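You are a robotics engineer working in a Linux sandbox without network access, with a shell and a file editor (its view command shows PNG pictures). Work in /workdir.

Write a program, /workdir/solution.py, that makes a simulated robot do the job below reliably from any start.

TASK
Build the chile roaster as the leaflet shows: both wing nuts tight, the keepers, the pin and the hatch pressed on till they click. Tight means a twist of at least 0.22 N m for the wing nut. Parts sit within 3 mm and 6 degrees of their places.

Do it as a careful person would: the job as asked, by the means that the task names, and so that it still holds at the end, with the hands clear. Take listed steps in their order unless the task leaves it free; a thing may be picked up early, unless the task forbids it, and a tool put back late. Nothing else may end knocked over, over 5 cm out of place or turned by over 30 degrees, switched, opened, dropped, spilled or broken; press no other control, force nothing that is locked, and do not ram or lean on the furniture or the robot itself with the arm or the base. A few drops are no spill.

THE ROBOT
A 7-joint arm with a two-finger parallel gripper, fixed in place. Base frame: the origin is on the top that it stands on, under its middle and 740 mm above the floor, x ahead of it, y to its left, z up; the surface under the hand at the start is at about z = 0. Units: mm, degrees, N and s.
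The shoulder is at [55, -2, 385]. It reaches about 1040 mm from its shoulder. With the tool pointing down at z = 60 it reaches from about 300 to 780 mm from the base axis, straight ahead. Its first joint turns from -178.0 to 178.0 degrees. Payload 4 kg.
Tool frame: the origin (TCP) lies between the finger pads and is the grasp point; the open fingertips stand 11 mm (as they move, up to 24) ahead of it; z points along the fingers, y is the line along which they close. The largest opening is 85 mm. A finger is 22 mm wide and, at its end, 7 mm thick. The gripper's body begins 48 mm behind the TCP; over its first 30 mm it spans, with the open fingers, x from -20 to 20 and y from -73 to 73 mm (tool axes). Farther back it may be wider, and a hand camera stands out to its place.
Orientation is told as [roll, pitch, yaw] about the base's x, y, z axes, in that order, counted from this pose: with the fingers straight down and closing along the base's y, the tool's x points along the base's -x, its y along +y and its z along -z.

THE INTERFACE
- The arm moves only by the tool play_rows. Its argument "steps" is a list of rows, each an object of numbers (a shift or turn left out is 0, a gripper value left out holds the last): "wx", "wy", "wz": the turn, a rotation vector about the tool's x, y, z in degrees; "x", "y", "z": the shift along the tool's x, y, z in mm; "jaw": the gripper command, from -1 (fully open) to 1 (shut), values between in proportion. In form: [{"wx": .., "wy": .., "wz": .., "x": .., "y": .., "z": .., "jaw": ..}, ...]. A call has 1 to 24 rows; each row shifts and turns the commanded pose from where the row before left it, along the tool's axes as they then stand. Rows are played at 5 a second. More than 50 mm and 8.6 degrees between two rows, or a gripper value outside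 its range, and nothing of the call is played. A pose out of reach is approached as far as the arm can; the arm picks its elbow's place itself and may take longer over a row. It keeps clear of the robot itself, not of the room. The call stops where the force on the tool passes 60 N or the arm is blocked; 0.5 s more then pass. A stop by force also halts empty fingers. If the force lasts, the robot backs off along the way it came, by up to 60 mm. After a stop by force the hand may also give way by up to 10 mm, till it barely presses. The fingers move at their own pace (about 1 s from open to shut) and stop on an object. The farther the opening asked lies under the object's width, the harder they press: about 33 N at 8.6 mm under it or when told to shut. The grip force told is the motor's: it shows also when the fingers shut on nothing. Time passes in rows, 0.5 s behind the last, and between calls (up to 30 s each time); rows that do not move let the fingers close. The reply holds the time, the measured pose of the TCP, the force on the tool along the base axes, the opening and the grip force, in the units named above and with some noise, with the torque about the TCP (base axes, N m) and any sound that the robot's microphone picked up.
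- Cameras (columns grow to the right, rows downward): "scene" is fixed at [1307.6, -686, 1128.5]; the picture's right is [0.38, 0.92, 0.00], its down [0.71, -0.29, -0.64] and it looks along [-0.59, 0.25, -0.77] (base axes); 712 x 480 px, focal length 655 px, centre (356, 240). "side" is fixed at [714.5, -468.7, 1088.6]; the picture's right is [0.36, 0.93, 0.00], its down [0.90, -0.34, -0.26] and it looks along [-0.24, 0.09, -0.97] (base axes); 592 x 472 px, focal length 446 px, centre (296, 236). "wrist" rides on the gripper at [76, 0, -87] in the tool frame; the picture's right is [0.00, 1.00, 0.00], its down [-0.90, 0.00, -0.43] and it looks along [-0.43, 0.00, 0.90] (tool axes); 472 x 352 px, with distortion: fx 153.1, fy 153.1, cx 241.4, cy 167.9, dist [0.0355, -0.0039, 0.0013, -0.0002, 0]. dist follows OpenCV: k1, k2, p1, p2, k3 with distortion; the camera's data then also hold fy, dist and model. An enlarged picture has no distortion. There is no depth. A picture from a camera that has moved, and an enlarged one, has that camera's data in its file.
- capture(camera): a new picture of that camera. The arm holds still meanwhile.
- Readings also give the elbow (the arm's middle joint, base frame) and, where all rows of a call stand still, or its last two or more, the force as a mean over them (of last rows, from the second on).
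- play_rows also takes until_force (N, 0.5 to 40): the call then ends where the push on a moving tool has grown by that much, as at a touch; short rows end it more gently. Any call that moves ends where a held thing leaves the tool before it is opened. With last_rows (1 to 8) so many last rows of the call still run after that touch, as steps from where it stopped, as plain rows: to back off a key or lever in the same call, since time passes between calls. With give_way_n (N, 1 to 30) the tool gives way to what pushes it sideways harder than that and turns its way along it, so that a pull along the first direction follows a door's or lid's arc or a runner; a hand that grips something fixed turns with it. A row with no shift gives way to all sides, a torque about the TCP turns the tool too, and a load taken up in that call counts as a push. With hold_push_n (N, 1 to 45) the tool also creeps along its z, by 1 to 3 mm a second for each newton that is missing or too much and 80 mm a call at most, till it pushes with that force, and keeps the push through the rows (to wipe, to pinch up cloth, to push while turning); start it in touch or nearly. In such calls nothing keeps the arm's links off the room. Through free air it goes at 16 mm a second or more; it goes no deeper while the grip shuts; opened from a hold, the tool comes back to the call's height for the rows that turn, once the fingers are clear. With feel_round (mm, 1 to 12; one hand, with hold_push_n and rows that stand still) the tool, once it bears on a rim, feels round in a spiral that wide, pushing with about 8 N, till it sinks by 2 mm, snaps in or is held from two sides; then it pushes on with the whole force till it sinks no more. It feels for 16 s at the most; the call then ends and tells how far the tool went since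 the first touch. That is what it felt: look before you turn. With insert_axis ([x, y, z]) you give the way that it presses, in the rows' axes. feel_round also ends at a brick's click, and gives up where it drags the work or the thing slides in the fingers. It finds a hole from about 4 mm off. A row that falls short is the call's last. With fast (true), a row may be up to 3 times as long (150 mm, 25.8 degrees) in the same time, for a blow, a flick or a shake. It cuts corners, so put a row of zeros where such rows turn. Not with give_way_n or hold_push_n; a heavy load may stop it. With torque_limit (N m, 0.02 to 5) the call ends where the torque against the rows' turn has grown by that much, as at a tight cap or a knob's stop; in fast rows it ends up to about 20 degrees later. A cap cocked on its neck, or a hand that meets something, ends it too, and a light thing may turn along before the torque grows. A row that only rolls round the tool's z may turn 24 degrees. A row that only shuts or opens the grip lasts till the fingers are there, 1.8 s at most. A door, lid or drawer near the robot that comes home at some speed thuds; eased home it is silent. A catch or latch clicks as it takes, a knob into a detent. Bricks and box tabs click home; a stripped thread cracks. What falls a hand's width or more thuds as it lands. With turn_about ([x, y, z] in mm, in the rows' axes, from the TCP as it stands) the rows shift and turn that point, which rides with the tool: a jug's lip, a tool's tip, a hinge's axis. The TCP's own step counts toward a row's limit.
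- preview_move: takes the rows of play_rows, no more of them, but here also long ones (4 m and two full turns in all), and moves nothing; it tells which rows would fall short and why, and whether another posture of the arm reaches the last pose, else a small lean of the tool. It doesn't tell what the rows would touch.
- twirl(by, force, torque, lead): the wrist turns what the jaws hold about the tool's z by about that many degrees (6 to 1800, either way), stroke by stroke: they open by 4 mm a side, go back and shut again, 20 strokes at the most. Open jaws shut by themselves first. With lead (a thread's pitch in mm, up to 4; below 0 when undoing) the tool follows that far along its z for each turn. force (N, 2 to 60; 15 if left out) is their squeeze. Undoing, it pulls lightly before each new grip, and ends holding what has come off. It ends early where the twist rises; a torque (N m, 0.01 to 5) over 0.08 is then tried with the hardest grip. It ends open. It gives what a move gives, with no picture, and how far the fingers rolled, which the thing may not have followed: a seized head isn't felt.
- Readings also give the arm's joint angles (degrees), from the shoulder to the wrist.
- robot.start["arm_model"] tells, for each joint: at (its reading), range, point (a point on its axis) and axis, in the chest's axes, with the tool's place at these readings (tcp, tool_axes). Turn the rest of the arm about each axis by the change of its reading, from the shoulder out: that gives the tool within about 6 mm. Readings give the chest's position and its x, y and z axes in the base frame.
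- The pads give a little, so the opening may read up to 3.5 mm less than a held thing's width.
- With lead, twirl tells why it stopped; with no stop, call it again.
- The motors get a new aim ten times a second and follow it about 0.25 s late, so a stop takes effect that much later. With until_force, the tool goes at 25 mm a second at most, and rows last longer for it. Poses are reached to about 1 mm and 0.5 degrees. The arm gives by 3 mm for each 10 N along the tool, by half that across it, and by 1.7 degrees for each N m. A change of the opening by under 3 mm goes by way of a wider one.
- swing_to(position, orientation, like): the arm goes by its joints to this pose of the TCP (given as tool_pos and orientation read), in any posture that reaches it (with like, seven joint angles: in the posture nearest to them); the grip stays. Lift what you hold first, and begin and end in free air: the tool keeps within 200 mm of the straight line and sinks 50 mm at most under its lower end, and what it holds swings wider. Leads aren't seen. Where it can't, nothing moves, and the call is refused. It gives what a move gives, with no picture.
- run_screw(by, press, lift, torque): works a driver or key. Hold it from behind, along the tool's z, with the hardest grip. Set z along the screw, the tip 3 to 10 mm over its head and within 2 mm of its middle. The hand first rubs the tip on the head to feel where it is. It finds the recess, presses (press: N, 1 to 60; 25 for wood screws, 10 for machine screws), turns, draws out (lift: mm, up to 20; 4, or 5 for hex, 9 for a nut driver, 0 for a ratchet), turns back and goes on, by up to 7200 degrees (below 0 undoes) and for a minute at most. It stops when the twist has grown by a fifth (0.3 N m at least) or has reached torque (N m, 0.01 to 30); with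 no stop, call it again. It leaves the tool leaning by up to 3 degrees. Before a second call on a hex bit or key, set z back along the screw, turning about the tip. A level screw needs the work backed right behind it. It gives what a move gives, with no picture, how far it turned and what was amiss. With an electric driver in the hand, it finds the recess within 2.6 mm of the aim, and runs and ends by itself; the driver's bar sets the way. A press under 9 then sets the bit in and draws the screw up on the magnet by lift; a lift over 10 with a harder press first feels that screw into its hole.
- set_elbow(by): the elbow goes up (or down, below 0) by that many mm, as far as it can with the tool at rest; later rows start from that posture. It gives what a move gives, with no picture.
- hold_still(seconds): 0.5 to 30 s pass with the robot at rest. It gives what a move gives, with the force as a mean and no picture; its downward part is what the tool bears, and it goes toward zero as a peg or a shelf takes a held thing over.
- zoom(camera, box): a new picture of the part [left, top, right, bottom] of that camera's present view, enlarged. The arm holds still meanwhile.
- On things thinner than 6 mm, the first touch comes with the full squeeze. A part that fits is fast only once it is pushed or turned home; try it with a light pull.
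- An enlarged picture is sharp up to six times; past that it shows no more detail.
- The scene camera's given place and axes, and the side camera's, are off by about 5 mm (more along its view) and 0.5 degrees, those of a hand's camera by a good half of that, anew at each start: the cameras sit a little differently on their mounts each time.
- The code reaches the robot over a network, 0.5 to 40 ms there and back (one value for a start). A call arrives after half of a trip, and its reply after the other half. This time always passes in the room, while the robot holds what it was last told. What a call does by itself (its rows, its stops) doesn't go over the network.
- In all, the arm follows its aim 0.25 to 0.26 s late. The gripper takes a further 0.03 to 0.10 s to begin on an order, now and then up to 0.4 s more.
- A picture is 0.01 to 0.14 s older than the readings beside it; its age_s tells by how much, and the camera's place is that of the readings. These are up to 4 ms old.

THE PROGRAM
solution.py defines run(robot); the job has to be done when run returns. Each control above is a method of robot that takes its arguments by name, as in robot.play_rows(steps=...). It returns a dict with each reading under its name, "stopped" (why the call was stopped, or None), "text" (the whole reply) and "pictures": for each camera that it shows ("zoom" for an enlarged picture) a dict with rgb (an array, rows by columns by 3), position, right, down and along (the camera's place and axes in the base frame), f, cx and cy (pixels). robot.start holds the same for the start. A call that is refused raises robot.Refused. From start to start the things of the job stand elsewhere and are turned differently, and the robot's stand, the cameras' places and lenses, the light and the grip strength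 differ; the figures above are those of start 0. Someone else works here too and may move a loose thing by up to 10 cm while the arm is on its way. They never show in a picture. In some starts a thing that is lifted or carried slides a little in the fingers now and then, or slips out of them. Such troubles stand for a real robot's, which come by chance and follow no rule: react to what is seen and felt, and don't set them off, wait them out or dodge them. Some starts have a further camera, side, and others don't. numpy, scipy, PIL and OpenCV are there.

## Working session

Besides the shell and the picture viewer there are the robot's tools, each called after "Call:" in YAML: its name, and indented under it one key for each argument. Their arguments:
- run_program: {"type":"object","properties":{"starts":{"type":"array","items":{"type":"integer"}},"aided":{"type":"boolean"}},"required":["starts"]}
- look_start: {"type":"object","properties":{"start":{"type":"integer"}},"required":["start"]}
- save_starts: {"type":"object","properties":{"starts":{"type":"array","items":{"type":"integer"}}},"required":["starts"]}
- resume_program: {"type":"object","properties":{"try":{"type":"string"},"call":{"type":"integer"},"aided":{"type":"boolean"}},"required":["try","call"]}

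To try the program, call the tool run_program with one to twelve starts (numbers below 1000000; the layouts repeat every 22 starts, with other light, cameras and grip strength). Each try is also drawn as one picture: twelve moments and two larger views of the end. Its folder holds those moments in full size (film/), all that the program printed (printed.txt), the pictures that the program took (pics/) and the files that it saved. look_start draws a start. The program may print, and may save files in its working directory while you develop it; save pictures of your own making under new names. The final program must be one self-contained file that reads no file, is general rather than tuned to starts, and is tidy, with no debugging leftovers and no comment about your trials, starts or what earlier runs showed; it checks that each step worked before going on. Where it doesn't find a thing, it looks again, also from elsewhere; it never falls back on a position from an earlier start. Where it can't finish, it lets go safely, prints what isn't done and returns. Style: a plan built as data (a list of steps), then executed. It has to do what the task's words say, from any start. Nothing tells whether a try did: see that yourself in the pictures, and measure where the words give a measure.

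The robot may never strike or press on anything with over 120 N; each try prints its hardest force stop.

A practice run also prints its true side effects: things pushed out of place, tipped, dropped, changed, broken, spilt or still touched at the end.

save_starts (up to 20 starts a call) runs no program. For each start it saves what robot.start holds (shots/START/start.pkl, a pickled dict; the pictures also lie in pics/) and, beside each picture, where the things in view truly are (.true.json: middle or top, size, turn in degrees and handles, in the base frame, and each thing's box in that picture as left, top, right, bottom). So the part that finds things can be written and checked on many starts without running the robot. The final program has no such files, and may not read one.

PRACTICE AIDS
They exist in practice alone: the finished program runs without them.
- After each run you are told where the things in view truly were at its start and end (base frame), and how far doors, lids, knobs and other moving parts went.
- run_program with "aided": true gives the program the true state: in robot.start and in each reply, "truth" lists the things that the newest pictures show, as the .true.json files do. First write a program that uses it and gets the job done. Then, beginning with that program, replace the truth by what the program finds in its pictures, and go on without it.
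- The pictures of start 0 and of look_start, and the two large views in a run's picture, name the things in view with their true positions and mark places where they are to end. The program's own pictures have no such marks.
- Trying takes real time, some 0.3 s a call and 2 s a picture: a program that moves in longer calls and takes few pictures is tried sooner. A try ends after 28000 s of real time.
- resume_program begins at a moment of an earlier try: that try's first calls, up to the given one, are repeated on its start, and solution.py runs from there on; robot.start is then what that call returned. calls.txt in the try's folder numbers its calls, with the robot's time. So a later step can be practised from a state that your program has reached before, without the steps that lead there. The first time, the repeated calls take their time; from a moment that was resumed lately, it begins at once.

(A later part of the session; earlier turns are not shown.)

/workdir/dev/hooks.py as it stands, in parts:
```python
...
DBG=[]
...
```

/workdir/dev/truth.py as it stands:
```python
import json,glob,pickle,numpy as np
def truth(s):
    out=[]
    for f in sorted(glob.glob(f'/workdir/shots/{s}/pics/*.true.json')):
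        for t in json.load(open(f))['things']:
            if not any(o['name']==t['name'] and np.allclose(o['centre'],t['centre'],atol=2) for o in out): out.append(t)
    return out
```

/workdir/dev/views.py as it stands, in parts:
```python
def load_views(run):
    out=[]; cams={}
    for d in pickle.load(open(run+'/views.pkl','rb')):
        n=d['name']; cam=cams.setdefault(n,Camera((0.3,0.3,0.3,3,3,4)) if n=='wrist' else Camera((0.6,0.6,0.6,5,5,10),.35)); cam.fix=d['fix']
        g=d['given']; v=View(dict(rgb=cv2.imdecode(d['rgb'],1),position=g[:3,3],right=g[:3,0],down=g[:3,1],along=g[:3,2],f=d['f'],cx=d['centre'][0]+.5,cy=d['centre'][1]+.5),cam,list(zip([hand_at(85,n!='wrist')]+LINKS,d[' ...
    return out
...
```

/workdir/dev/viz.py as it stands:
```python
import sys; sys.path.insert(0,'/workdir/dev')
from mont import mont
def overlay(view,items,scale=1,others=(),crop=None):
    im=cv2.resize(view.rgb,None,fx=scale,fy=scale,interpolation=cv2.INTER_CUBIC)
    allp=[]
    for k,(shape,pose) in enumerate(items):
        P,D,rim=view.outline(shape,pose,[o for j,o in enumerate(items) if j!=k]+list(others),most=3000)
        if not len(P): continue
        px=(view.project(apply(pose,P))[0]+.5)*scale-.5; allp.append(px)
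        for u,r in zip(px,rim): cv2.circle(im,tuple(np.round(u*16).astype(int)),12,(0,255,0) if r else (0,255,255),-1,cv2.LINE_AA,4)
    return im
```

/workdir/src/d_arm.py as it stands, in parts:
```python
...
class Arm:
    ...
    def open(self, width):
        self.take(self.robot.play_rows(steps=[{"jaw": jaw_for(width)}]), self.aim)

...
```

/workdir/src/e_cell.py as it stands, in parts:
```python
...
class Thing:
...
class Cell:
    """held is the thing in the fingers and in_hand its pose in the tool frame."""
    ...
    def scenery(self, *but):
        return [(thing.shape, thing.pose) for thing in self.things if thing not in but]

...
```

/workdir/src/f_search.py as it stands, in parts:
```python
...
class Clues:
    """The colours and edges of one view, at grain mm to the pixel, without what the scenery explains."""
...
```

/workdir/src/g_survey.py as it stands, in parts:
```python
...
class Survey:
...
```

```bash
cd /workdir; cat src/g_survey.py src/h_skills.py
```

```text
# ----------------------------------------------------------------------------
# Taking stock of the table: at the start, and whenever something is amiss.
# ----------------------------------------------------------------------------

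STOCK = ["base", "leaflet", "drum", "holder", "upright", "upright", "spreader", "hatch", "crank", "keeper", "keeper", "pin", "nut", "nut"]
SURE = 0.3
ALL_CLEAR = 135.0    # nothing of the kit stands this high on the table
LOOKOUTS = [[(-320, 0), (0, 0), (320, 0)], [(470, 60), (160, -130), (-160, -130), (-470, 60)], [(-300, 130), (0, 130), (300, 130)]]


class Survey:
    def __init__(self, eyes):
        self.eyes, self.cell, self.arm = eyes, eyes.cell, eyes.arm

    def missing(self):
        return [kind for i, kind in enumerate(STOCK) if STOCK[:i].count(kind) >= len(self.cell.every(kind))]

    def spot(self, kind, clues, scenery):
        """The pose of a thing of this kind that the clues show, or None."""
        cell, poses, rng = self.cell, None, np.random.default_rng(0)
        around = cell.one("base").pose if cell.every("base") else shift(450, 0, 0) @ turn(Z, 90)
        if kind == "leaflet":
            sides = around @ moves(rng.choice([0, 180], (8000, 1)) * Z, 0)
            poses = sides @ moves(rng.uniform(-35, 35, (8000, 1)) * Z, rng.uniform((-220, 110, 0), (220, 420, 0), (8000, 3)))
        bounds = (750, 480) if kind == "base" else (640, 520 if kind == "leaflet" else 400)
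        score, pose = locate(kind, clues, scenery, lambda points: (np.abs(apply(inverse(around), points)[:, :2]) < bounds).all(1), poses)
        note("spot", kind, score, pose is not None and apply(pose, SHAPES[kind].middle), pose is not None and pose[2, :3])
        return pose if score > SURE else None

    def add(self, kind, clues):
        pose = self.spot(kind, clues, self.cell.scenery())
        if pose is not None:
            self.cell.things.append(Thing(kind, pose, fitted=kind == "base"))
            for clue in clues:
                clue.hide(SHAPES[kind], pose)
        return pose is not None

    def first_look(self):
        """Finds the base and the leaflet well enough for the arm to move; returns the fixed cameras' views."""
        cell, arm = self.cell, self.arm
        for height in (350, 450, 550):
            arm.move(placed(arm.pose, (*arm.pose[:2, 3], max(arm.pose[2, 3], height))), rest=2)
            views = [self.eyes.panorama(name) for name in self.eyes.fixed]
            for view in views if height == 350 else [*views, self.eyes.panorama("wrist")]:
                clues = [Clues(view, cell.scenery())]
                if all(self.add(kind, clues) for kind in self.missing() if kind in ("base", "leaflet")):
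                    return views
        raise Setback(f"the {self.missing()[0]} isn't found")

    def calibrate(self):
        """Corrects the hand's camera, and places the base, by views of it from several sides."""
        eyes, base, views = self.eyes, self.cell.one("base"), []
        for spin in np.array([110, 0, -110]) * (1 if self.arm.joints[6] < 0 else -1):
            if any(eyes.go_and_see(base, distance, ALL_CLEAR, [spin * share]) for share in (1, 0.7) for distance in (290, 360)):
                views.append(eyes.zoom("wrist", base.corners, 25))
        body = Body(base.shape, base.pose, (0.02, 0.02, 3, 15, 15, 0.05))
        fit([body], views, self.cell.scenery(base), reach=30)
        fit([body], views, self.cell.scenery(base), [eyes.cameras["wrist"]], 10)
        trace("calibrate", [body], views, [base.pose])
        if len(views) < 2 or body.support < SEEN:
            raise Setback("the hand's camera doesn't see the base")
        base.pose = body.pose

    def align(self, views, kinds, reach):
        """Corrects the fixed cameras by the things of these kinds."""
        things = [thing for kind in kinds for thing in self.cell.every(kind) if thing.lies_flat]
        bodies = [Body(thing.shape, thing.pose, (0.01,) * 6 if thing.fitted else (0.02, 0.02, 2, 4, 4, 0.05)) for thing in things]
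        fit(bodies, views, self.cell.scenery(*things), [self.eyes.cameras[name] for name in self.eyes.fixed], reach)
        trace("align", bodies, views, [thing.pose for thing in things])
        for thing, body in zip(things, bodies):
            thing.pose = body.pose

    def look_down_on(self, places, distance=420):
        """The hand's views of these places on the table."""
        patches = [Thing("spreader", placed(self.cell.one("base").pose, (*place[:2], 125))) for place in places]
        return [self.eyes.panorama("wrist") for patch in patches if self.eyes.go_and_see(patch, distance - 125, ALL_CLEAR + 30)]

    def tour(self, lookouts):
        places = apply(self.cell.one("base").pose, prism(lookouts, 2, [0]))
        return self.look_down_on(min(places, places[::-1], key=lambda order: norm(order[0] - self.arm.pose[:3, 3])))

    def search(self, views, kinds=STOCK):
        clues = [Clues(view, self.cell.scenery()) for view in views] if self.missing() else []
        for kind in self.missing():
            if kind in kinds:
                self.add(kind, clues)

    def search_on(self):
        """Looks again from other places for as long as something is missing."""
        for lookouts in LOOKOUTS[::-1]:
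            if self.missing():
                self.search(self.tour(lookouts) + [self.eyes.panorama(name) for name in self.eyes.fixed])

    def begin(self):
        cell = self.cell
        views = self.first_look()
        self.calibrate()
        self.align(views, ["base"], 30)
        views += self.tour(LOOKOUTS[0])
        base, leaflet = cell.one("base"), cell.one("leaflet")
        pose = self.spot("leaflet", [Clues(view, cell.scenery(leaflet)) for view in views], cell.scenery(leaflet))
        leaflet.pose = leaflet.pose if pose is None else pose
        if leaflet.pose[:3, 0] @ base.pose[:3, 0] < 0:
            base.pose = base.pose @ turn(Z, 180)
        large = ["base", "drum", "holder", "upright", "spreader", "hatch"]
        self.search(views, large)
        self.align(views, large, 6)
        self.search(views)
        self.search_on()
        cell.table = ConvexHull([thing.middle[:2] for thing in cell.things]).equations
        keep_views(views)

    def recheck(self, place):
        """Checks the build and the loose things against new views round this place, and finds what has moved."""
        cell, eyes, base = self.cell, self.eyes, self.cell.one("base")
        views = self.look_down_on([place], 330) + [eyes.panorama(name) for name in eyes.fixed]
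        if not eyes.refit_build(views):
            loose = cell.scenery(*(thing for thing in cell.things if thing.fitted))
            pose = self.spot("base", [Clues(view, loose) for view in views], loose)
            if pose is not None:
                cell.move_build(pose if pose[:3, 0] @ base.pose[:3, 0] > 0 else pose @ turn(Z, 180))
                eyes.refit_build(views)
        for thing in [thing for thing in cell.things if not thing.fitted and thing.kind not in ("stand", "leaflet")]:
            body = eyes.refit(thing, views, (0.01,) * 6, reach=2)
            if body.samples > 40 and body.support < SEEN:
                cell.things.remove(thing)
        self.search(views)
        self.search_on()


# ----------------------------------------------------------------------------
# Fetching a part and fitting it.
# ----------------------------------------------------------------------------

STIFFNESS = 3.3      # N per mm along the tool


class Fitter:
    """parts holds what is fitted so far, by name."""

    def __init__(self, robot):
        self.cell = Cell(robot)
        self.arm, self.eyes = self.cell.arm, Eyes(self.cell)
        self.survey, self.grip, self.parts = Survey(self.eyes), None, {}

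    def carry_on(self):
        self.cell.held.pose = self.arm.pose @ self.cell.in_hand

    def holds(self):
        return self.arm.width > max(1.0, self.grip.width - 5)

    def pick(self, thing, start, grip):
        cell, arm, eyes = self.cell, self.arm, self.eyes
        arm.open(grip.width + grip.spare)
        cell.travel(thing.pose @ grip.pose @ shift(0, 0, -STAND_OFF))
        eyes.confirm(thing)
        tool = thing.pose @ grip.pose
        arm.move(tool @ shift(0, 0, 12 - STAND_OFF))
        arm.move(tool, 5, rest=1, until_force=6)
        arm.shut()
        note("gripped", arm.width, grip.width, (inverse(tool) @ arm.pose)[:3, 3], arm.force)
        self.grip = grip
        if not self.holds() or arm.width > grip.width + 3:
            raise Setback(f"the fingers missed the {thing.kind}")
        cell.held = thing
        cell.in_hand = shift(0, -(inverse(arm.pose) @ tool)[1, 3], 0) @ inverse(arm.pose) @ thing.pose
        arm.move(shift(-start.way * (start.stroke + 15)) @ arm.aim, 10, rest=3)
        note("lifted", arm.width, arm.force, arm.torque)

    def stops(self, thing):
        """Stations on the table where the thing may be put down to be gripped anew."""
        table = self.cell.one("stand")
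        return [Station(table, shift(*spot, 0) @ turn(Z, yaw) @ rest, stroke=10, cost=cost)
                for cost, spot in self.cell.free_spots(thing) for rest in FIRM_RESTS[thing.kind] for yaw in range(0, 360, 45)]

    def fetch(self, kind, goals):
        """Takes the handiest loose part of this kind, with a grip that suits one of the goals; returns that goal."""
        cell = self.cell
        loose = [thing for thing in cell.every(kind) if not thing.fitted]
        for _ in range(4):
            routes = []
            for thing in loose:
                start = Station(cell.one("stand"), thing.pose)
                with contextlib.suppress(Setback):
                    routes.append((*find_route(cell, thing, start, self.stops(thing), goals), thing, start))
            if not routes:
                break
            cost, grip, station, thing, start = min(routes, key=lambda route: route[0])
            note("route", kind, cost, "lean", angle_between((thing.pose @ grip.pose)[:3, 2], -Z), angle_between((station.pose @ grip.pose)[:3, 2], -Z), grip.width, grip.spare, station in goals)
            self.pick(thing, start, grip)
            if station in goals:
                return station
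            self.put_down(station)
            loose = [thing]
        raise Setback(f"no grip leads the {kind} to its place")

    def tool_for(self, station, short=0.0):
        return shift(-station.way * short) @ station.pose @ inverse(self.cell.in_hand)

    def offset(self, station):
        """How far the held thing is short of the station, and beside the way there."""
        self.carry_on()
        miss = self.cell.held.pose[:3, 3] - station.pose[:3, 3]
        return -miss @ station.way, miss - station.way * (miss @ station.way)

    def bring(self, station):
        """Takes the held thing to just short of where it goes in, by what the cameras see of both."""
        arm = self.arm
        self.cell.travel(self.tool_for(station, station.stroke + 12))
        self.carry_on()
        self.eyes.sight(station.host)
        arm.move(self.tool_for(station, station.stroke + 6), 5, rest=1)
        note("over", self.offset(station))
        for _ in range(2):
            arm.move(shift(station.way * 2 - 0.7 * self.offset(station)[1]) @ arm.aim, 5, rest=1)
            note("over", self.offset(station))

    def push(self, station, force, past=2.0):
        """Moves the held thing in until it meets this force; returns how far short it still is."""
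        way = self.offset(station)[0] + past + force / STIFFNESS
        self.arm.line(shift(station.way * way) @ self.arm.aim, 2.5, until_force=force)
        note("pushed", force, self.offset(station), self.arm.force, self.arm.torque, self.arm.width, self.arm.stopped, self.arm.sounds)
        return self.offset(station)[0]

    def ease(self, way):
        """Backs off until the hand bears on nothing."""
        arm = self.arm
        for _ in range(3):
            arm.follow([arm.aim], rest=2)
            load = (arm.idle - arm.force) @ way
            if load < 2.5:
                break
            arm.follow([shift(-way * load / STIFFNESS) @ arm.aim], rest=1)
        arm.aim = arm.pose

    def let_go(self):
        self.carry_on()
        self.arm.open(self.grip.width + self.grip.spare)
        self.cell.held = None
        self.arm.move(self.arm.pose @ shift(0, 0, -STAND_OFF), 15, rest=2)

    def put_down(self, station):
        thing = self.cell.held
        self.bring(station)
        self.push(station, 2.5, 6)
        self.ease(station.way)
        self.let_go()
        thing.pose = placed(thing.pose, (*thing.pose[:2, 3], station.pose[2, 3]))
        self.eyes.confirm(thing)

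    def insert(self, station, click):
        arm = self.arm
        for _ in range(3):
            self.bring(station)
            arm.idle, arm.sounds = arm.force, []
            short = self.push(station, 4)
            if short > 3.5:
                arm.press(station.way, 9, feel_round=3)
                short = self.offset(station)[0]
                note("felt", self.offset(station), arm.force, arm.stopped, arm.sounds)
            if short <= 3.5:
                for force in (10, 20, 30) * click:
                    if not arm.sounds:
                        self.push(station, force, 3)
                return self.ease(station.way)
            self.ease(station.way)
            arm.move(shift(-station.way * (station.stroke + 10 - self.offset(station)[0])) @ arm.aim, 5)
        raise Setback(f"the {self.cell.held.kind} doesn't go in")

    def mount(self, step):
        host = self.parts[step.host]
        goals = [Station(host, step.place @ turn(Z, angle), step.along, step.stroke) for angle in step.twins]
        station = self.fetch(step.kind, goals)
        thing = self.cell.held
        self.insert(station, step.click)
        self.let_go()
        thing.pose, thing.fitted, self.parts[step.name] = station.pose, True, thing
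        self.eyes.inspect(thing)
```

```bash
cd /workdir; cat src/i_nut.py src/j_plan.py; cat dev/hooks.py dev/core.py; cat solution.py
```

```text
# ----------------------------------------------------------------------------
# Wing nuts. The upright leaves no room to twirl the hand, so the nut goes down
# by short strokes, each with the hold that suits the way its wings stand.
# ----------------------------------------------------------------------------

PITCH, THREAD = 1.0, 6.0
SNUG, TIGHT = 0.13, 0.32     # N m
HUB_LAG = 23.0               # the wings trail a hold on the hub by this angle
LIFT = 21.0


@dataclass(eq=False)
class Hold:
    """pose: the tool in the nut's frame. gain: how far shutting the fingers turns the nut."""
    pose: np.ndarray
    opening: float
    cost: float
    gain: float = 0.0
    strong: bool = True

    def at(self, angle):
        """The tool over the seat. The weak hold on one wing leans out as it nears the upright."""
        lean = 0 if self.strong else np.clip(abs(angle) - 52, 0, 42)
        return turn(Z, angle) @ turn_about((14, 0, 17.5), Y, lean) @ self.pose


def make_holds():
    holds = []
    for side in (0, 180):
        def tips(lag, out, up, lean, width, tilt=0):
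            pose = turn(Z, -lag) @ shift(out, 0, up) @ turn_about(4 * Z, X, tilt) @ turn(Y, lean)
            return pose @ turn(Z, side) @ DOWN @ shift(0, 0, -tip_reach(width))

        holds.append(Hold(tips(0, 19.8, 11, 0, 3), 13, 0, strong=False))
        for (lean, out, up), tilt in itertools.product(((0, 6.5, 3), (8, 6.5, 3.7), (15, 6, 4.8), (22, 5, 6), (30, 3, 7.4)), (0, -7, 7)):
            holds.append(Hold(tips(18, out, up + abs(tilt) / 10, lean, 14, tilt), 24, lean / 2 + abs(tilt)))
        for lean, (lag, opening) in itertools.product((0, 8, 15, 22), ((86, 43), (77, 43), (66, 42), (54, 39), (40, 33))):
            gain = (lag - HUB_LAG) * (lag < 80)
            holds.append(Hold(tips(lag, 0, 4.5 + lean / 10, lean, 14), opening, lean / 2 + max(0, lag - 66), gain))
    return holds


HOLDS = make_holds()


class NutJob:
    """Runs down and tightens one nut. place is its seat in the base's frame."""

    def __init__(self, fitter, nut, place):
        self.cell, self.arm, self.eyes = fitter.cell, fitter.arm, fitter.eyes
        self.nut, self.place = nut, place
        self.roll_at = functools.cache(self.roll_at)

    @property
    def seat(self):
        return self.cell.one("base").pose @ self.place

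    def angle(self, pose):
        """How far this pose is turned about the stud."""
        pose = inverse(self.seat) @ pose
        return np.degrees(np.arctan2(-pose[0, 1], pose[1, 1]))

    def look(self):
        """Finds the build and the way the wings stand."""
        eyes, nut = self.eyes, self.nut
        eyes.come_to_see(nut)
        views = [eyes.zoom("wrist", apply(self.seat, box((-30, 22), (-36, 36), (0, 25))), 0)]
        eyes.refit_build(views, nut)
        height, angle, bodies = (inverse(self.seat) @ nut.pose)[2, 3], self.angle(nut.pose), []
        for extra in range(0, 180, 15):
            bodies.append(Body(nut.shape, self.seat @ shift(0, 0, height) @ turn(Z, angle + extra), (0.1, 0.1, 10, 0.4, 0.4, 0.5)))
            fit(bodies[-1:], views, eyes.scenery(nut), reach=3)
            if bodies[-1].support > 0.85:
                break
        body = max(bodies, key=lambda body: body.support)
        trace("nut", [body], views, [nut.pose])
        if body.support < 0.6:
            raise Setback("the nut isn't seen on its stud")
        nut.pose = self.seat @ shift(0, 0, height) @ turn(Z, self.angle(body.pose))

    def roll_at(self, hold, angle):
        """The hand's roll with this hold on the nut at this angle; None if there is no room."""
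        tool = self.seat @ hold.at(angle)
        opened = hand_at(hold.opening)
        if self.cell.can_reach(tool) and self.cell.can_reach(shift(0, 0, LIFT + 6) @ tool):
            if self.cell.room([(opened, tool), (opened, shift(0, 0, LIFT) @ tool)], 1.5, [self.nut]) >= 1.5:
                return roll(posture(tool))
        return None

    def best_stroke(self, holds):
        """The hold that turns the nut farthest, with the angles where its stroke starts and ends."""
        options = []
        for hold, start in itertools.product(holds, wrap(self.angle(self.nut.pose) + np.array([0, 180]))):
            end = first = 4 * int(np.ceil(start / 4 - 0.35))
            if self.roll_at(hold, first) is None:
                continue
            while self.roll_at(hold, end - 4) is not None and abs(self.roll_at(hold, end - 4) - self.roll_at(hold, end)) < 60:
                end -= 4
            if start - end > 5:
                detour = abs(self.roll_at(hold, first) - roll(self.arm.joints)) / 12
                options.append((start - end + hold.gain - hold.cost - detour, hold, start, end))
        if not options:
            raise Setback("there is no room to turn the nut")
        return max(options, key=lambda option: option[0])[1:]

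    def twist(self):
        return (self.arm.torque + cross(self.arm.pose[:3, 3] - self.seat[:3, 3], self.arm.force) / 1000)[2]

    def stroke(self, hold, start, end):
        """Turns the nut until it is tight or the stroke ends; returns the twists felt once it was snug."""
        arm, nut = self.arm, self.nut
        level = self.seat @ shift(0, 0, max(0, (inverse(self.seat) @ nut.pose)[2, 3]))

        def arc(first, last, stride, up=0.0):
            return thinned([shift(0, 0, up) @ level @ hold.at(a) for a in np.linspace(first, last, 90)], stride)

        if abs(arm.width - hold.opening) > 3:
            arm.open(hold.opening)
        self.cell.travel(shift(0, 0, LIFT) @ level @ hold.at(start), rest=1)
        angle, twists = start, []
        if arm.line(level @ hold.at(start), 5, until_force=6):
            widths = [*np.arange(hold.opening - 5, 6, -5), 0, 0]
            shutting = [level @ hold.at(start - 0.2 * i) for i in range(1, len(widths) + 1)]
            arm.follow(shutting + arc(start - 0.2 * len(widths), end, 8.2), widths=widths, torque_limit=SNUG)
            angle = start + wrap(self.angle(arm.pose) - self.angle(level @ hold.at(start)))
            note("stroke", HOLDS.index(hold), start, end, "to", angle, "w", arm.width, arm.force, "q3", arm.joints[2], arm.stopped and arm.stopped[:50])
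            if "torque" in (arm.stopped or ""):
                twists = [SNUG]
            while twists and hold.strong and arm.width > 11 and angle - 3 >= end and not self.is_tight(twists):
                angle -= 3
                arm.follow([level @ hold.at(angle)], rest=2)
                twists.append(self.twist())
                note("  ", angle, twists[-1], arm.width, arm.force)
            turned = start - angle + hold.gain * np.clip((36 - arm.width) / 21, 0, 1) ** 0.5
            nut.pose = level @ shift(0, 0, -turned / 360 * PITCH) @ turn(Z, start - turned)
            self.total += turned
            arm.open(min(hold.opening, arm.width + 10))
        else:
            note("landed", arm.force)
        square = start - ((self.angle(level @ hold.at(start)) + 90) % 180 - 90)
        back = np.clip(square if hold.strong else 0, angle, start)
        arm.follow(arc(angle, angle, 8, LIFT / 2) + arc(angle, angle, 8, LIFT) * 2 + arc(angle, back, 16, LIFT), fast=True)
        return twists

    @staticmethod
    def is_tight(twists):
        return len(twists) > 3 and np.mean(twists[-3:]) >= TIGHT

    def run(self):
        snug, seen, self.total = False, False, 0
        for count in range(70):
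            if snug or not seen:
                self.look()
                note("nut at", self.angle(self.nut.pose), (inverse(self.seat) @ self.nut.pose)[2, 3], "total", self.total)
            hold, start, end = self.best_stroke([hold for hold in HOLDS if hold.strong or not snug])
            twists = self.stroke(hold, start, end)
            if self.is_tight(twists):
                return
            snug, seen = bool(twists) and np.mean(twists[-3:]) >= SNUG, not hold.strong
        raise Setback("the nut doesn't get tight")


# ----------------------------------------------------------------------------
# The plan, in the leaflet's order. Left and right are as the leaflet shows them.
# ----------------------------------------------------------------------------


@dataclass(eq=False)
class Fit:
    """Puts a part at its place in the host's frame. twins: turns about its z that fit alike."""
    name: str
    kind: str
    host: str
    place: np.ndarray
    stroke: float
    twins: tuple = (0,)
    along: np.ndarray = field(default_factory=lambda: -Z)
    click: bool = False

    def do(self, fitter):
        fitter.mount(self)


@dataclass(eq=False)
class Tighten:
    name: str
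    nut: str
    host: str

    def do(self, fitter):
        NutJob(fitter, fitter.parts[self.nut], fitter.parts[self.host]).run()


ON_FOOT = shift(0, 0, FOOT_TOP - PLATE_TOP + THREAD) @ turn(Z, 10)
ON_FORK = shift(FORK_X - STUD_X, 0, KEEPER_Z - PLATE_TOP)
PLAN = [
    Fit("left upright", "upright", "base", turn(Z, 180) @ shift(STUD_X, 0, PLATE_TOP), 18),
    Fit("right upright", "upright", "base", shift(STUD_X, 0, PLATE_TOP), 18),
    Fit("left wing nut", "nut", "left upright", ON_FOOT, 8, (0, 180)),
    Tighten("tightening the left wing nut", "left wing nut", "left upright"),
    Fit("right wing nut", "nut", "right upright", ON_FOOT, 8, (0, 180)),
    Tighten("tightening the right wing nut", "right wing nut", "right upright"),
    Fit("flame spreader", "spreader", "base", shift(0, 0, PLATE_TOP), 12, (0, 180)),
    Fit("drum", "drum", "base", shift(0, 0, AXLE_Z), 25),
    Fit("left keeper", "keeper", "left upright", ON_FORK, 12, (0, 180), click=True),
    Fit("right keeper", "keeper", "right upright", ON_FORK, 12, (0, 180), click=True),
    Fit("crank", "crank", "drum", shift(HUB_X, 0, 0), 35, along=-X),
    Fit("linch pin", "pin", "drum", shift(HOLE_X, 0, -9.9), 15, range(0, 360, 30), click=True),
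    Fit("hatch", "hatch", "drum", shift(0, 0, 38.9), 8, (0, 180), click=True),
]
import json,re
_N=[0]; _F=[None]
def note(*a):
    f=_F[0]; t=f.arm.reply['time'] if f else 0
    def r(x):
        if isinstance(x,(float,np.floating)): return f'{x:.2f}'.rstrip('0').rstrip('.')
        if isinstance(x,np.ndarray): return '['+' '.join(r(float(v)) for v in x.ravel())+']'
        if isinstance(x,(tuple,list)): return '('+' '.join(r(v) for v in x)+')'
        return str(x)[:110]
    print(f'{t:.0f}',*[r(x) for x in a],flush=True)
def trace(tag,bodies,views,before):
    _N[0]+=1
    if _F[0] is None: return
    for b,p in list(zip(bodies,before))[:1]:
        note(f'fit{_N[0]}',tag,'d',b.axes.T@(apply(b.pose,b.shape.middle)-apply(p,b.shape.middle)),'r',b.axes.T@rotvec(b.pose@inverse(p)),'sup',b.support,b.samples)
    ims=[overlay(v,[p for b in bodies for p in b.parts]) for v in views]
    if ims: mont(ims,f'fit{_N[0]:03d}.jpg',len(ims),(472,352),False)
KIND={'roaster base':'base','roaster upright':'upright','flame spreader':'spreader','mesh drum':'drum','crank':'crank','wing nut':'nut','axle keeper':'keeper','drum hatch':'hatch','linch pin':'pin','crank holder':'holder','chile roaster leaflet':'leaflet'}
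def true_things(T):
    out=[]
    for t in T:
        k=KIND[t['name']]; c=np.array(t['centre'],float); R=turn(Z,t['yaw']); sh=SHAPES[k]
        if k=='leaflet': P=placed(R,(c[0],c[1],0))@shift(0,-96,0)
        elif k=='pin' and t['tilt']>170: P=placed(R@turn(X,180),(c[0],c[1],37.2))
        elif k=='pin' and t['tilt']>20: P=shift(c)@R@turn(X,t['tilt'])@shift(0,0,-18.6)
        elif k=='crank' and t['tilt']>20: P=shift(c)@R@turn(X,t['tilt'])@shift(-sh.middle)
        elif k=='crank': P=shift(c)@R@shift(-sh.middle)
        else: P=placed(R,(c[0],c[1],0))@shift(-sh.middle[0],0,-sh.low[2] if k!='base' else 0)
        out.append(Thing(k,P))
    return out
def seed(f,robot):
    """things from the saved truth of the layout whose base is nearest"""
    from truth import truth
    tp=np.array(robot.start['tool_pos'])
    s=min(range(20),key=lambda s:norm(np.array(pickle.load(open(f'/workdir/shots/{s}/start.pkl','rb'))['tool_pos'])-tp))
    T=truth(s)
    if not any('leaflet' in t['name'] for t in T): T+= [LEAF[s]] if s in LEAF else []
    f.cell.things+=true_things(T); f.layout=s
    b=f.cell.one('base'); b.fitted=True
    if f.cell.every('leaflet') and f.cell.one('leaflet').pose[:3,0]@b.pose[:3,0]<0: b.pose=b.pose@turn(Z,180)
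    f.parts['base']=b; f.cell.table=ConvexHull(np.vstack([t.middle[:2] for t in f.cell.things])).equations
    note('layout',s,sorted(t.kind for t in f.cell.things))
LEAF={}
def save(f,tag):
    robot=f.cell.robot; f.cell.robot=f.arm.robot=None
    import types
    pickle.dump(dict(things=[(t.kind,t.pose,t.fitted) for t in f.cell.things],held=f.cell.things.index(f.cell.held) if f.cell.held else None,in_hand=f.cell.in_hand,
        grip=None if f.grip is None else vars(f.grip),fix={k:c.fix for k,c in f.eyes.cameras.items()},mount=f.eyes.mount,start=f.first,aim=f.arm.aim,tag=tag,layout=f.layout,
        pos=f.arm.reply['tool_pos'],extra=getattr(f,'extra',None),table=f.cell.table,parts={k:f.cell.things.index(t) for k,t in f.parts.items()}),open(f"ck_{f.arm.reply['time']:.1f}.pkl",'wb'))
    f.cell.robot=f.arm.robot=robot; note('CHECKPOINT',tag,f.arm.reply['time'])
def begin(robot):
    st=robot.start
    if st['time']==0:
        f=Fitter(robot); _F[0]=f; f.first=st; f.tag=None; f.layout=None; return f
    c=[pickle.load(open(p,'rb')) for p in sorted(glob.glob(f"/workdir/runs/*/ck_*.pkl")) if abs(float(p.split('ck_')[1][:-4])-st['time'])<8]
    d=min(c[::-1],key=lambda d:round(norm(np.array(d['pos'])-st['tool_pos'])))
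    robot.start=d['start']; f=Fitter(robot); _F[0]=f; f.first=d['start']; f.arm.take(st,d['aim'])
    f.cell.things=[Thing(*t) for t in d['things']]; f.cell.held=None if d['held'] is None else f.cell.things[d['held']]; f.cell.in_hand=d['in_hand']
    f.grip=d['grip'] and Grip(**d['grip']); f.layout=d['layout']; f.tag=d['tag']; f.extra=d['extra']
    for k,x in d['fix'].items(): f.eyes.cameras[k].fix=x
    f.parts={k:f.cell.things[i] for k,i in d.get('parts',{}).items()}; f.cell.table=d.get('table')
    note('RESUMED',d['tag']); return f
DBG=[]
def keep_views(views):
    mont([overlay(v,_F[0].cell.scenery()[1:]) for v in views],'survey.jpg',2,(1000,700),False)
    names={id(c):n for n,c in _F[0].eyes.cameras.items()}
    pickle.dump([dict(name=names[id(v.camera)],rgb=cv2.imencode('.png',v.rgb)[1],given=v.given,f=v.f,centre=v.centre,fix=v.camera.fix,blockers=[p for s,p in v.blockers]) for v in views],open('views.pkl','wb'))
import os; os.environ['OMP_NUM_THREADS']='1'; os.environ['OPENBLAS_NUM_THREADS']='1'
import resource,glob,pickle,sys,time
sys.path.insert(0,'/workdir/dev')
for _f in sorted(glob.glob('/workdir/src/*.py')): exec(compile(open(_f).read(),_f,'exec'))
exec(open('/workdir/dev/viz.py').read())
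np.set_printoptions(precision=1,suppress=True,linewidth=170)
exec(open('/workdir/dev/hooks.py').read())
exec(open('/workdir/dev/core.py').read())
def run(robot):
    f=begin(robot); t0=time.process_time()
    f.survey.begin(); f.parts['base']=f.cell.one('base')
    save(f,'surveyed'); note('missing',f.survey.missing(),'cpu',time.process_time()-t0,'rss',resource.getrusage(resource.RUSAGE_SELF).ru_maxrss//1024)
```

View /workdir/start0/pics/000_scene.png

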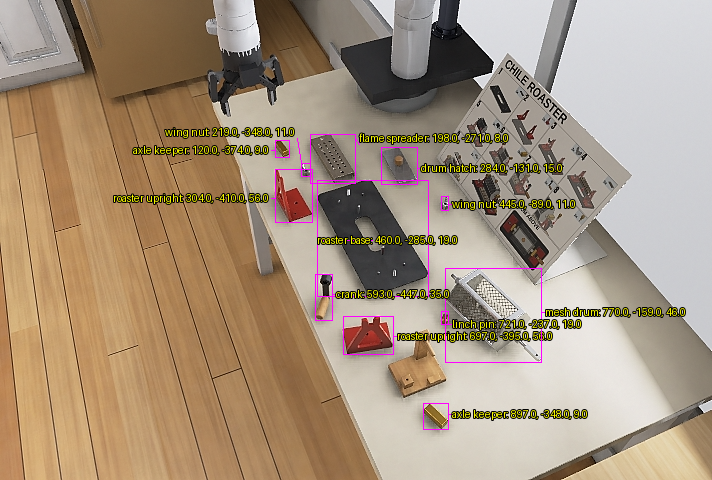

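```bash
cd /workdir; ls runs | tail -30; cat dev/t_det2.py; cat dev/views.py; cat dev/ed.py; ls runs/033_start44
```

```text
021_start1
022_start1
023_start1
024_start1
025_start1
026_start1
027_start1
028_start1
029_start18
029_start6
030_start18
031_start18
032_start22
032_start23
032_start24
032_start25
032_start26
032_start27
032_start28
032_start29
032_start30
032_start31
033_start44
033_start45
033_start46
033_start48
033_start49
033_start51
033_start53
033_start55
exec(open('/workdir/dev/core.py').read()); exec(open('/workdir/dev/views.py').read())
from truth import truth
for s in [int(a) for a in sys.argv[1:] if a.isdigit()]:
    run=glob.glob(f'runs/*_start{s}/views.pkl')[-1][:-10]
    vs=[v for v in load_views(run) if not('-n' in sys.argv and v.name=='side')]; things=load_things(run)[:3]; T=true_things(truth(s%22)); t0=time.time()
    sc=lambda:[(t.shape,t.pose) for t in things]; cl=[Clues(v,sc()) for v in vs]; back=inverse(things[1].pose); out=[]
    for kind in STOCK[2:]+['nut','pin','keeper','crank','hatch']:
        DBG.clear(); score,pose=locate(kind,cl,sc(),lambda p:(np.abs(apply(back,p)[:,:2])<(640,400)).all(1))
        if pose is None: out.append(kind[:4]+' none'); continue
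        t=Thing(kind,pose); c=[o for o in T if o.kind==kind]; o=min(c,key=lambda o:norm(o.middle-t.middle)) if c else None
        out.append(f"{kind[:4]} {score:.2f}/{norm(o.middle-t.middle) if o else -1:.0f}"+('' if pose[2,2]>.999 and t.lies_flat else f'/z{pose[2,2]:.1f}'+'L'*(not t.lies_flat)))
        if '-v' in sys.argv:
            for d in DBG: print('   ',d[0],d[1],*[round(float(x),2) for x in d[2:5]],apply(d[5],t.shape.middle),d[5][2,:3])
        if len(out)<=12: things.append(t); [c.hide(t.shape,pose) for c in cl]
        if len(out)==12: out.append('|')
    print(s,*out,f'{time.time()-t0:.0f}s',flush=True)
def load_views(run):
    out=[]; cams={}
    for d in pickle.load(open(run+'/views.pkl','rb')):
        n=d['name']; cam=cams.setdefault(n,Camera((0.3,0.3,0.3,3,3,4)) if n=='wrist' else Camera((0.6,0.6,0.6,5,5,10),.35)); cam.fix=d['fix']
        g=d['given']; v=View(dict(rgb=cv2.imdecode(d['rgb'],1),position=g[:3,3],right=g[:3,0],down=g[:3,1],along=g[:3,2],f=d['f'],cx=d['centre'][0]+.5,cy=d['centre'][1]+.5),cam,list(zip([hand_at(85,n!='wrist')]+LINKS,d['blockers']))); v.name=n; out.append(v)
    return out
def load_things(run):
    d=pickle.load(open(sorted(glob.glob(run+'/ck_*.pkl'),key=lambda p:float(p.split('ck_')[1][:-4]))[0],'rb')); return [Thing(*t) for t in d['things']]
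def sub(path, a, b):
    path='/workdir/'+path
    s=open(path).read(); assert a in s,(path,a); open(path,'w').write(s.replace(a,b,1))
def cut(path, a, b, new):
    """replace from marker a up to (not including) marker b; b=None: to the end"""
    path='/workdir/'+path
    s=open(path).read(); i=s.index(a); j=len(s) if b is None else s.index(b,i+1); open(path,'w').write(s[:i]+new+s[j:])
calls.txt
ck_31.3.pkl
film
film.png
fit001.jpg
fit002.jpg
fit003.jpg
pics
printed.txt
solution.py
survey.jpg
views.pkl
```

```bash
cd /workdir; cut -c1-210 runs/029_start6/printed.txt | tail -75
```

```text
156 over (26.6 [-0.24 -0.13 0])
159 pushed 4 (0.8 [0.07 -1.13 -0]) [0.2 0.4 -2.6] [0.03 -0.23 -0.02] 12.8 stopped in row 12: the force on the tool changed by as much as was asked; the commanded pose now lies on the r ()
163 fit22 build d [-0.89 -0.31 0] r [0 -0 -0.09] sup 0.92 653
163 fit23 drum d [-0.5 0.33 0.63] r [-0.56 0.12 -0.09] sup 0.75 918
163 fit24 drum d [-0.47 0.38 0.09] r [-0.44 0.07 -0.12] sup 0.73 918
163 CHECKPOINT before left keeper 163.2
163 route keeper 1.63 lean 0 0 43.4 22 True
172 fit25 keeper d [0.19 0.72 -0] r [-0.02 -0.04 -0.11] sup 1 126
178 gripped 44 43.4 [-0.38 0.23 -0.17] [-0.24 0.06 0.01]
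180 lifted 44 [0.17 -0.21 -0.61] [0.02 -0.02 -0.03]
186 fit26 build d [0.38 0.43 0] r [0 0 -0.41] sup 0.91 249
186 fit27 upright d [0.02 0.16 -0.01] r [0.04 0.01 0.44] sup 0.9 452
186 fit28 keeper d [-1.56 -0.05 2.05] r [-0.8 0.73 -0.57] sup 0.98 197
188 over (17.48 [-0.64 0.7 0])
189 over (16.08 [-0.04 -0.1 -0])
190 over (13.88 [0.16 -0 -0])
192 pushed 4 (4.28 [0.56 0.49 0]) [-0.2 -0.1 1.3] [-0.02 0 0] 44 stopped in row 7: the force on the tool changed by as much as was asked; the commanded pose now lies on the ro ()
209 felt (4.17 [1.12 2.39 0]) [0.01 -0.84 7.23] None ()
218 fit29 build d [-1.62 -0.86 0] r [-0 -0 1.03] sup 0.89 226
218 fit30 upright d [-0.01 -0.06 0.05] r [-0.16 -0.06 -0.19] sup 0.9 432
218 fit31 keeper d [2.9 -0.46 -4.71] r [-2.23 -1.58 -1.32] sup 0.99 200
220 over (16.7 [-0.76 1.1 -0])
221 over (14.29 [0.84 0.37 0])
222 over (12 [-0.96 1.07 -0])
223 pushed 4 (9.5 [0.34 0.98 -0]) [-0.3 -0.2 -0.1] [-0.05 0.03 0.01] 44 stopped in row 4: the force on the tool changed by as much as was asked; the commanded pose now lies on the ro ()
232 felt (1.96 [3.09 -1.62 0.01]) [-0.41 -0.75 6.46] stopped in row 5: it sank and bears again, or is held from two sides; the commanded pose is now the measured o ()
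233 pushed 10 (1.86 [3.29 -0.86 0]) [-0.3 -0.7 -0.1] [0.04 0.02 -0.01] 44 stopped in row 4: the force on the tool changed by as much as was asked; the commanded pose now lies on the ro ()
235 pushed 20 (1.77 [3.76 -0.51 0]) [-5.5 -3.1 14.7] [-0.11 0.13 -0.03] 44 None ()
236 pushed 30 (-8.82 [6.6 -0.11 0.01]) [-2.1 -3.5 17.5] [-0.21 0.03 0] 44 None ()
246 fit32 build d [0.89 1.01 0] r [0 -0 -0.93] sup 0.78 312
246 fit33 keeper d [-0.03 0.28 0.22] r [-0.05 0.45 -1.06] sup 0.97 373
246 CHECKPOINT before right keeper 246.2
246 route keeper 3.09 lean 0 0 43.4 22 True
252 fit34 keeper d [-0.62 1.12 0] r [0.01 -0.08 -0.12] sup 1 126
258 gripped 44 43.4 [0.07 0.93 -0.57] [-0.3 -0.24 0.21]
260 lifted 44 [-0.12 0.03 -0.81] [-0.01 0.02 0]
267 fit35 build d [0.42 -0.15 -0] r [-0 0 0.39] sup 0.96 154
267 fit36 upright d [0.09 0.01 -0.01] r [0.03 -0.07 0.02] sup 0.89 174
267 fit37 keeper d [1.3 -0.8 -2.25] r [-1.48 -1.44 -1.43] sup 1 190
268 over (17.74 [-0.14 -0.19 0])
270 over (16.44 [0.36 0.01 -0])
270 over (13.84 [-0.33 -0.59 0])
272 pushed 4 (8.44 [0.17 -0.09 -0]) [0.6 -0.4 0.7] [0 -0.02 -0.01] 44 stopped in row 4: the force on the tool changed by as much as was asked; the commanded pose now lies on the ro ()
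282 felt (1.54 [0.91 0.76 -0]) [0.9 -1.32 6.89] stopped in row 5: it sank and bears again, or is held from two sides; the commanded pose is now the measured o ()
284 pushed 10 (1.44 [1.01 0.76 -0]) [0.2 0.4 0.9] [0.01 -0.05 -0.02] 44 stopped in row 4: the force on the tool changed by as much as was asked; the commanded pose now lies on the ro ()
285 pushed 20 (1.36 [2.57 1.01 -0]) [-0.7 -4.8 17.8] [-0.05 0.03 0.05] 44 None ()
287 pushed 30 (-10.24 [4.23 1.28 -0.01]) [0.1 -3.7 20.5] [-0.21 -0.04 0.06] 43.6 None ()
296 fit38 build d [-0.28 0.18 0] r [-0 -0 -0.06] sup 0.91 169
296 fit39 keeper d [-0.4 -0.33 0.57] r [-0.11 0.33 -1.06] sup 0.98 238
296 CHECKPOINT before crank 296.2
296 route crank 1.57 lean 15 15.08 22.2 22 True
302 fit40 crank d [-0.41 0.18 0.14] r [-0.17 -0.46 0.15] sup 0.9 177
307 gripped 22.1 22.2 [0.16 -0.3 -0.2] [0.15 -0.03 -0.18]
Traceback (most recent call last):
  File "solution.py", line 9, in run
    step.do(f)
    ~~~~~~~^^^
  File "/workdir/src/j_plan.py", line 21, in do
    fitter.mount(self)
    ~~~~~~~~~~~~^^^^^^
  File "/workdir/src/h_skills.py", line 145, in mount
    station = self.fetch(step.kind, goals)
  File "/workdir/src/h_skills.py", line 62, in fetch
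    self.pick(thing, start, grip)
    ~~~~~~~~~^^^^^^^^^^^^^^^^^^^^
  File "/workdir/src/h_skills.py", line 39, in pick
    arm.move(shift(-start.way * (start.stroke + 15)) @ arm.aim, 10, rest=3)
    ~~~~~~~~^^^^^^^^^^^^^^^^^^^^^^^^^^^^^^^^^^^^^^^^^^^^^^^^^^^^^^^^^^^^^^^
  File "/workdir/src/d_arm.py", line 102, in move
    raise Setback(f"a move was stopped ({self.stopped})")
<run_path>.Setback: a move was stopped (stopped in row 7: the held thing left the tool; the commanded pose is now the measured one)
```

```bash
cd /workdir; cut -c1-200 runs/028_start1/printed.txt | head -70; echo ...; cut -c1-200 runs/028_start1/printed.txt | tail -25
```

```text
113 RESUMED nut on
113 route nut lean 0 0 14 22
124 fit1 nut d [-0.33 0.3 0.01] r [-0.06 -0 -0.23] sup 1 169
128 gripped 15 14 [-0.3 0.1 0.2] [0.2 0.3 -0.02]
130 lifted 15 [0.01 -0.23 -0.63] [0.03 -0.01 0.01]
135 fit2 nut d [2.25 -0.77 -1.82] r [0.11 2.04 -0.42] sup 1 123
136 over (15.16 [-0.21 0.05 0])
137 over (12.26 [-0.31 0.15 0])
139 lowered (8.16 [0.49 -0.35 0]) [-0.1 0.2 0.7] stopped in row 4: the force on the tool changed by as much as was asked; the commanded pose now lies on the ro
141 felt (1.88 [1.53 0.89 0]) [-1.2 -0.12 5.72]
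time: 141.2
tool_pos: [608.4, 299.0, 52.0]
orientation: [0.0, -1.5, -158.7]
ft_force: [0.5, 0.3, 0.8]
mean force: [-1.2, -0.12, 5.72]
wrist_torque: [0.05, 0.01, 0.01]
width: 15.0
finger_force: 25.4
joint angles: [28.6, 66.2, 0.6, 61.8, -0.8, 53.6, -6.5]
elbow: [399.7, 181.5, 555.2]
joints allow a turn about the tool's z of: [200.0, -210.0]
the tool went since the first touch: [0.2, 0.5, -6.1]
ches stopped in row 5: it sank and bears again, or is held from two sides; the commanded pose is now the measured one
144 CHECKPOINT nut2 on 144.2
145 fit3 build d [-0.34 -1.45 0] r [-0 -0 0.25] sup 0.93 312
145 fit4 nut d [-0.66 -0.08 -0.41] r [-0.21 0.33 -0.65] sup 0.99 168
145 nut at 11.28 7.88 total 0
154 stroke 23 11.28 -68 to -67.9 w 4 [0.9 0 -0.2] q3 8.8 None
162 stroke 26 -67.9 -92 to -91.94 w 4.1 [-0.1 0.2 -1.4] q3 -8.3 None
180 stroke 38 88.06 20 to 19.95 w 13.5 [-3 -0.8 0.7] q3 8 None
183 fit5 build d [0.5 1.18 0] r [-0 -0 -0.77] sup 0.9 303
183 fit6 nut d [1.17 0.14 -0.97] r [-0.05 0.01 -0.31] sup 1 165
183 nut at -11.36 7.32 total 202.33
191 stroke 23 -11.36 -68 to -68.01 w 3.9 [-0.4 -0.8 -0.7] q3 12.1 None
197 stroke 26 -68.01 -92 to -92.09 w 4.6 [-2.1 -1 0.1] q3 -5.3 None
214 stroke 38 87.91 20 to 20.09 w 13.6 [1.7 1.5 -1.8] q3 7.2 None
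218 fit7 build d [0.09 0.27 0] r [-0 -0 -0.06] sup 0.89 290
218 fit8 nut d [1.13 0.14 -0.93] r [-0.05 0.01 -1.66] sup 0.99 159
218 nut at -12.57 6.82 total 381.88
226 stroke 23 -12.57 -68 to -67.7 w 4.1 [0.3 -0.1 0] q3 11.3 None
234 stroke 26 -67.7 -92 to -91.87 w 4.1 [0.8 1.9 0] q3 -6.1 None
251 stroke 38 88.13 20 to 20.03 w 13.5 [-2.3 0.9 0.1] q3 7.1 None
255 fit9 build d [0.58 -0.24 0] r [0 -0 -0.01] sup 0.89 415
255 fit10 nut d [1 0.23 -0.41] r [-0.04 0.01 -1.77] sup 1 165
255 nut at -12.74 6.32 total 560.27
261 stroke 23 -12.74 -68 to -67.88 w 4 [-1.5 -0.7 0] q3 10.9 None
268 stroke 26 -67.88 -92 to -91.75 w 4.2 [0.7 0.9 2.2] q3 -6.5 None
284 stroke 38 88.25 20 to 19.71 w 14.3 [-1.8 1 0] q3 6.5 None
288 fit11 build d [0.37 -0.43 0] r [0 -0 -0.2] sup 0.9 417
288 fit12 nut d [0.94 0.22 -0.37] r [-0.05 0.01 -2.13] sup 0.98 166
288 nut at -13.42 5.83 total 738.83
295 stroke 23 -13.42 -68 to -67.85 w 3.8 [-0.2 0.9 -0.4] q3 10.6 None
302 stroke 26 -67.85 -92 to -92.02 w 3.9 [0.9 0.9 -0.6] q3 -6.8 None
318 stroke 38 87.98 20 to 19.85 w 14 [0.8 -2 4] q3 6.7 None
321 fit13 build d [0.29 -0.2 0] r [-0 -0 -0.32] sup 0.92 264
321 fit14 nut d [1.09 0.12 -0.89] r [-0.03 0.02 -3.79] sup 1 159
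321 nut at -14.95 5.33 total 916.56
328 stroke 23 -14.95 -68 to -68.04 w 4 [0 -3.4 -0.8] q3 10.9 None
336 stroke 26 -68.04 -92 to -91.77 w 4.4 [-0.7 0.7 -0.3] q3 -6.5 None
352 stroke 38 88.23 20 to 20.08 w 13.7 [-1.8 1.4 0.4] q3 6.7 None
355 fit15 build d [0.17 -0.18 -0] r [0 -0 -0.05] sup 0.89 406
355 fit16 nut d [1.01 0.25 -0.46] r [-0.05 0.01 -1.71] sup 1 163
355 nut at -12.63 4.84 total 1092.53
362 stroke 23 -12.63 -68 to -68.07 w 4.4 [-0.1 1.5 -3.5] q3 10.9 None
369 stroke 26 -68.07 -92 to -92.06 w 3.8 [-0.7 0.7 -0.5] q3 -6.8 None
385 stroke 38 87.94 20 to 20.05 w 13.7 [-1.6 -1.8 2.2] q3 6.6 None
389 fit17 build d [0.47 -0.48 0] r [0 -0 -0.15] sup 0.9 412
389 fit18 nut d [1 0.21 -0.36] r [-0.05 0.01 -1.63] sup 0.99 165
389 nut at -12.58 4.35 total 1270.85
395 stroke 23 -12.58 -68 to -68.22 w 4.1 [1.7 -2.2 -0.2] q3 10.7 None
...
618    -20.94 0.17 7.7 [5.64 3.14 6.8]
619    -23.94 0.18 7.9 [4.48 2.06 8.02]
620    -26.94 0.17 8.6 [4.87 1.78 7.73]
622    -29.94 0.15 8.6 [6 2.87 7.4]
623    -32.94 0.18 8.6 [6.27 3.24 6.93]
624    -35.94 0.18 9 [6.13 3.45 7.71]
625    -38.94 0.17 9 [5.92 3.01 7.28]
626    -41.94 0.13 9.8 [5.74 2.96 7.44]
634 stroke 24 -41.94 -76 to -42 w 7.5 [0.7 0.7 1.5] q3 2.9 stopped in row 4: the torque grew by the amount as
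637 fit29 build d [-3.69 -3.18 0] r [-0 -0 -1.64] sup 0.89 328
637 fit30 nut d [0.86 -0.06 -1.06] r [-0.02 0.01 29.58] sup 1 114
637 nut at -12.43 1.79 total 2193.07
643 stroke 29 -12.43 -44 to -16.57 w 14 [-0.7 -0.7 -0.8] q3 2.1 stopped in row 8: the torque grew by the amount as
644    -19.57 0.09 14 [1.98 1.21 0.45]
645    -22.57 0.27 14.6 [2.52 1.38 0.08]
646    -25.57 0.28 14.6 [0.8 1.72 0.34]
648    -28.57 0.28 14.7 [2.01 0.91 0.17]
649    -31.57 0.25 15.7 [0.44 -0.24 0.11]
650    -34.57 0.35 16 [2.25 1.37 0.21]
651    -37.57 0.36 16.2 [2.63 1.25 0.18]
652    -40.57 0.41 16.7 [3.21 -0.01 -0.18]
655 fit31 build d [-0.39 -1.26 -0] r [0 -0 -0.35] sup 0.85 382
655 fit32 nut d [0.79 -0.11 -0.95] r [-0.03 0.03 15.15] sup 0.99 154
655 tight 2221.21 -25.42
655 CHECKPOINT nuts 655
```

```bash
cd /workdir; grep -n -i -E "heard|snap|pop" runs/029_start6/calls.txt runs/029_start18/calls.txt runs/030_start18/printed.txt runs/031_start18/printed.txt | cut -c1-260 | head -30; head -5 runs/029_start6/calls.txt | cut -c1-300; cut -c1-230 runs/031_start18/printed.txt | tail -32
```

```text
runs/031_start18/printed.txt:4:255 pull [0.61 -0.01 -1.94] [-0.21 -0.12 -0.45] (heard: pop)
runs/031_start18/printed.txt:7:266 touch [0.59 -0.49 -0.55] [-0.2 -0.5 0.2] (heard: snap stopped in row 7: the force on the tool changed by as much as was asked; the commanded pose now lies on the ro)
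runs/031_start18/printed.txt:15:287 pull [0.53 -0.91 0.16] [0.94 1.22 -0.5] (heard: pop)
1 1.2 s play_rows
2 3.1 s swing_to
3 4.9 s swing_to
4 6.2 s play_rows
5 6.3 s zoom
246 RESUMED before crank
253 grip 44 [0.14 0.32 -0.08]
254 pull [1.32 0 -0.04] [-0.52 0.98 -2.05] ()
255 pull [0.61 -0.01 -1.94] [-0.21 -0.12 -0.45] (heard: pop)
256 pull [0.51 0.19 -2.84] [-0.12 -0.17 -1.2] ()
257 pull [0.61 0.1 -4.04] [0 0.21 -0.69] ()
266 touch [0.59 -0.49 -0.55] [-0.2 -0.5 0.2] (heard: snap stopped in row 7: the force on the tool changed by as much as was asked; the commanded pose now lies on the ro)
267 20 [-0.21 0.2 -0.05] [-2.25 -3.84 16.63] ()
269 30 [-1.32 0.49 -0.15] [-4.17 -6.99 28.47] ()
270 37 [-1.93 0.98 -0.25] [-4.28 -8.79 35.78] ()
272 45 [-3.33 1.36 -0.04] [-4.49 -10.56 43.68] ()
278 eased [1.8 0 4.5]
284 grip 44.2 [0.47 1.78 1.18]
286 pull [0.03 -0.52 1.96] [1.09 2.42 0.13] ()
287 pull [0.53 -0.91 0.16] [0.94 1.22 -0.5] (heard: pop)
288 pull [0.83 -1.11 -0.94] [1.11 0.82 -1.27] ()
289 pull [1.33 -1.4 -2.05] [1.08 1.08 -1.49] ()
```

```bash
cd /workdir; cat > dev/t_first.py <<'EOF'
exec(open('/workdir/dev/core.py').read()); exec(open('/workdir/dev/views.py').read())
class C: pass
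for run in sorted(glob.glob('runs/033_start*/views.pkl')):
    run=run[:-10]; out=[]
    for v in load_views(run):
        if v.name=='wrist': continue
        v.camera.fix=np.eye(4)
        cell=Cell.__new__(Cell); cell.things=[Thing('stand',np.eye(4))]
        s=Survey.__new__(Survey); s.cell=cell
        cl=[Clues(v,cell.scenery())]
        for k in ('base','leaflet'):
            DBG.clear()
            import io,contextlib
            b=io.StringIO()
            with contextlib.redirect_stdout(b): s.add(k,cl)
            out.append(v.name+' '+' '.join(b.getvalue().split()[2:4]))
    print(run,out,flush=True)
EOF
python dev/t_first.py
```

```text
runs/033_start44 ['scene base 0.72', 'scene leaflet 0.8', 'side base 0.84', 'side leaflet 0.69']
runs/033_start45 ['scene base 0.83', 'scene leaflet 0.79', 'side base 0.73', 'side leaflet 0.81']
runs/033_start46 ['scene base 0.85', 'scene leaflet 0.78', 'side base 0.83', 'side leaflet 0.79']
runs/033_start49 ['scene base 0.77', 'scene leaflet 0.6', 'side base 0.81', 'side leaflet 0.69']
runs/033_start51 ['scene base 0.78', 'scene leaflet 0.68', 'side base 0.83', 'side leaflet 0.8']
runs/033_start53 ['scene base 0.84', 'scene leaflet 0.78', 'side base 0.82', 'side leaflet 0.73']
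runs/033_start55 ['scene base 0.83', 'scene leaflet 0.57', 'side base 0.82', 'side leaflet 0.8']
```

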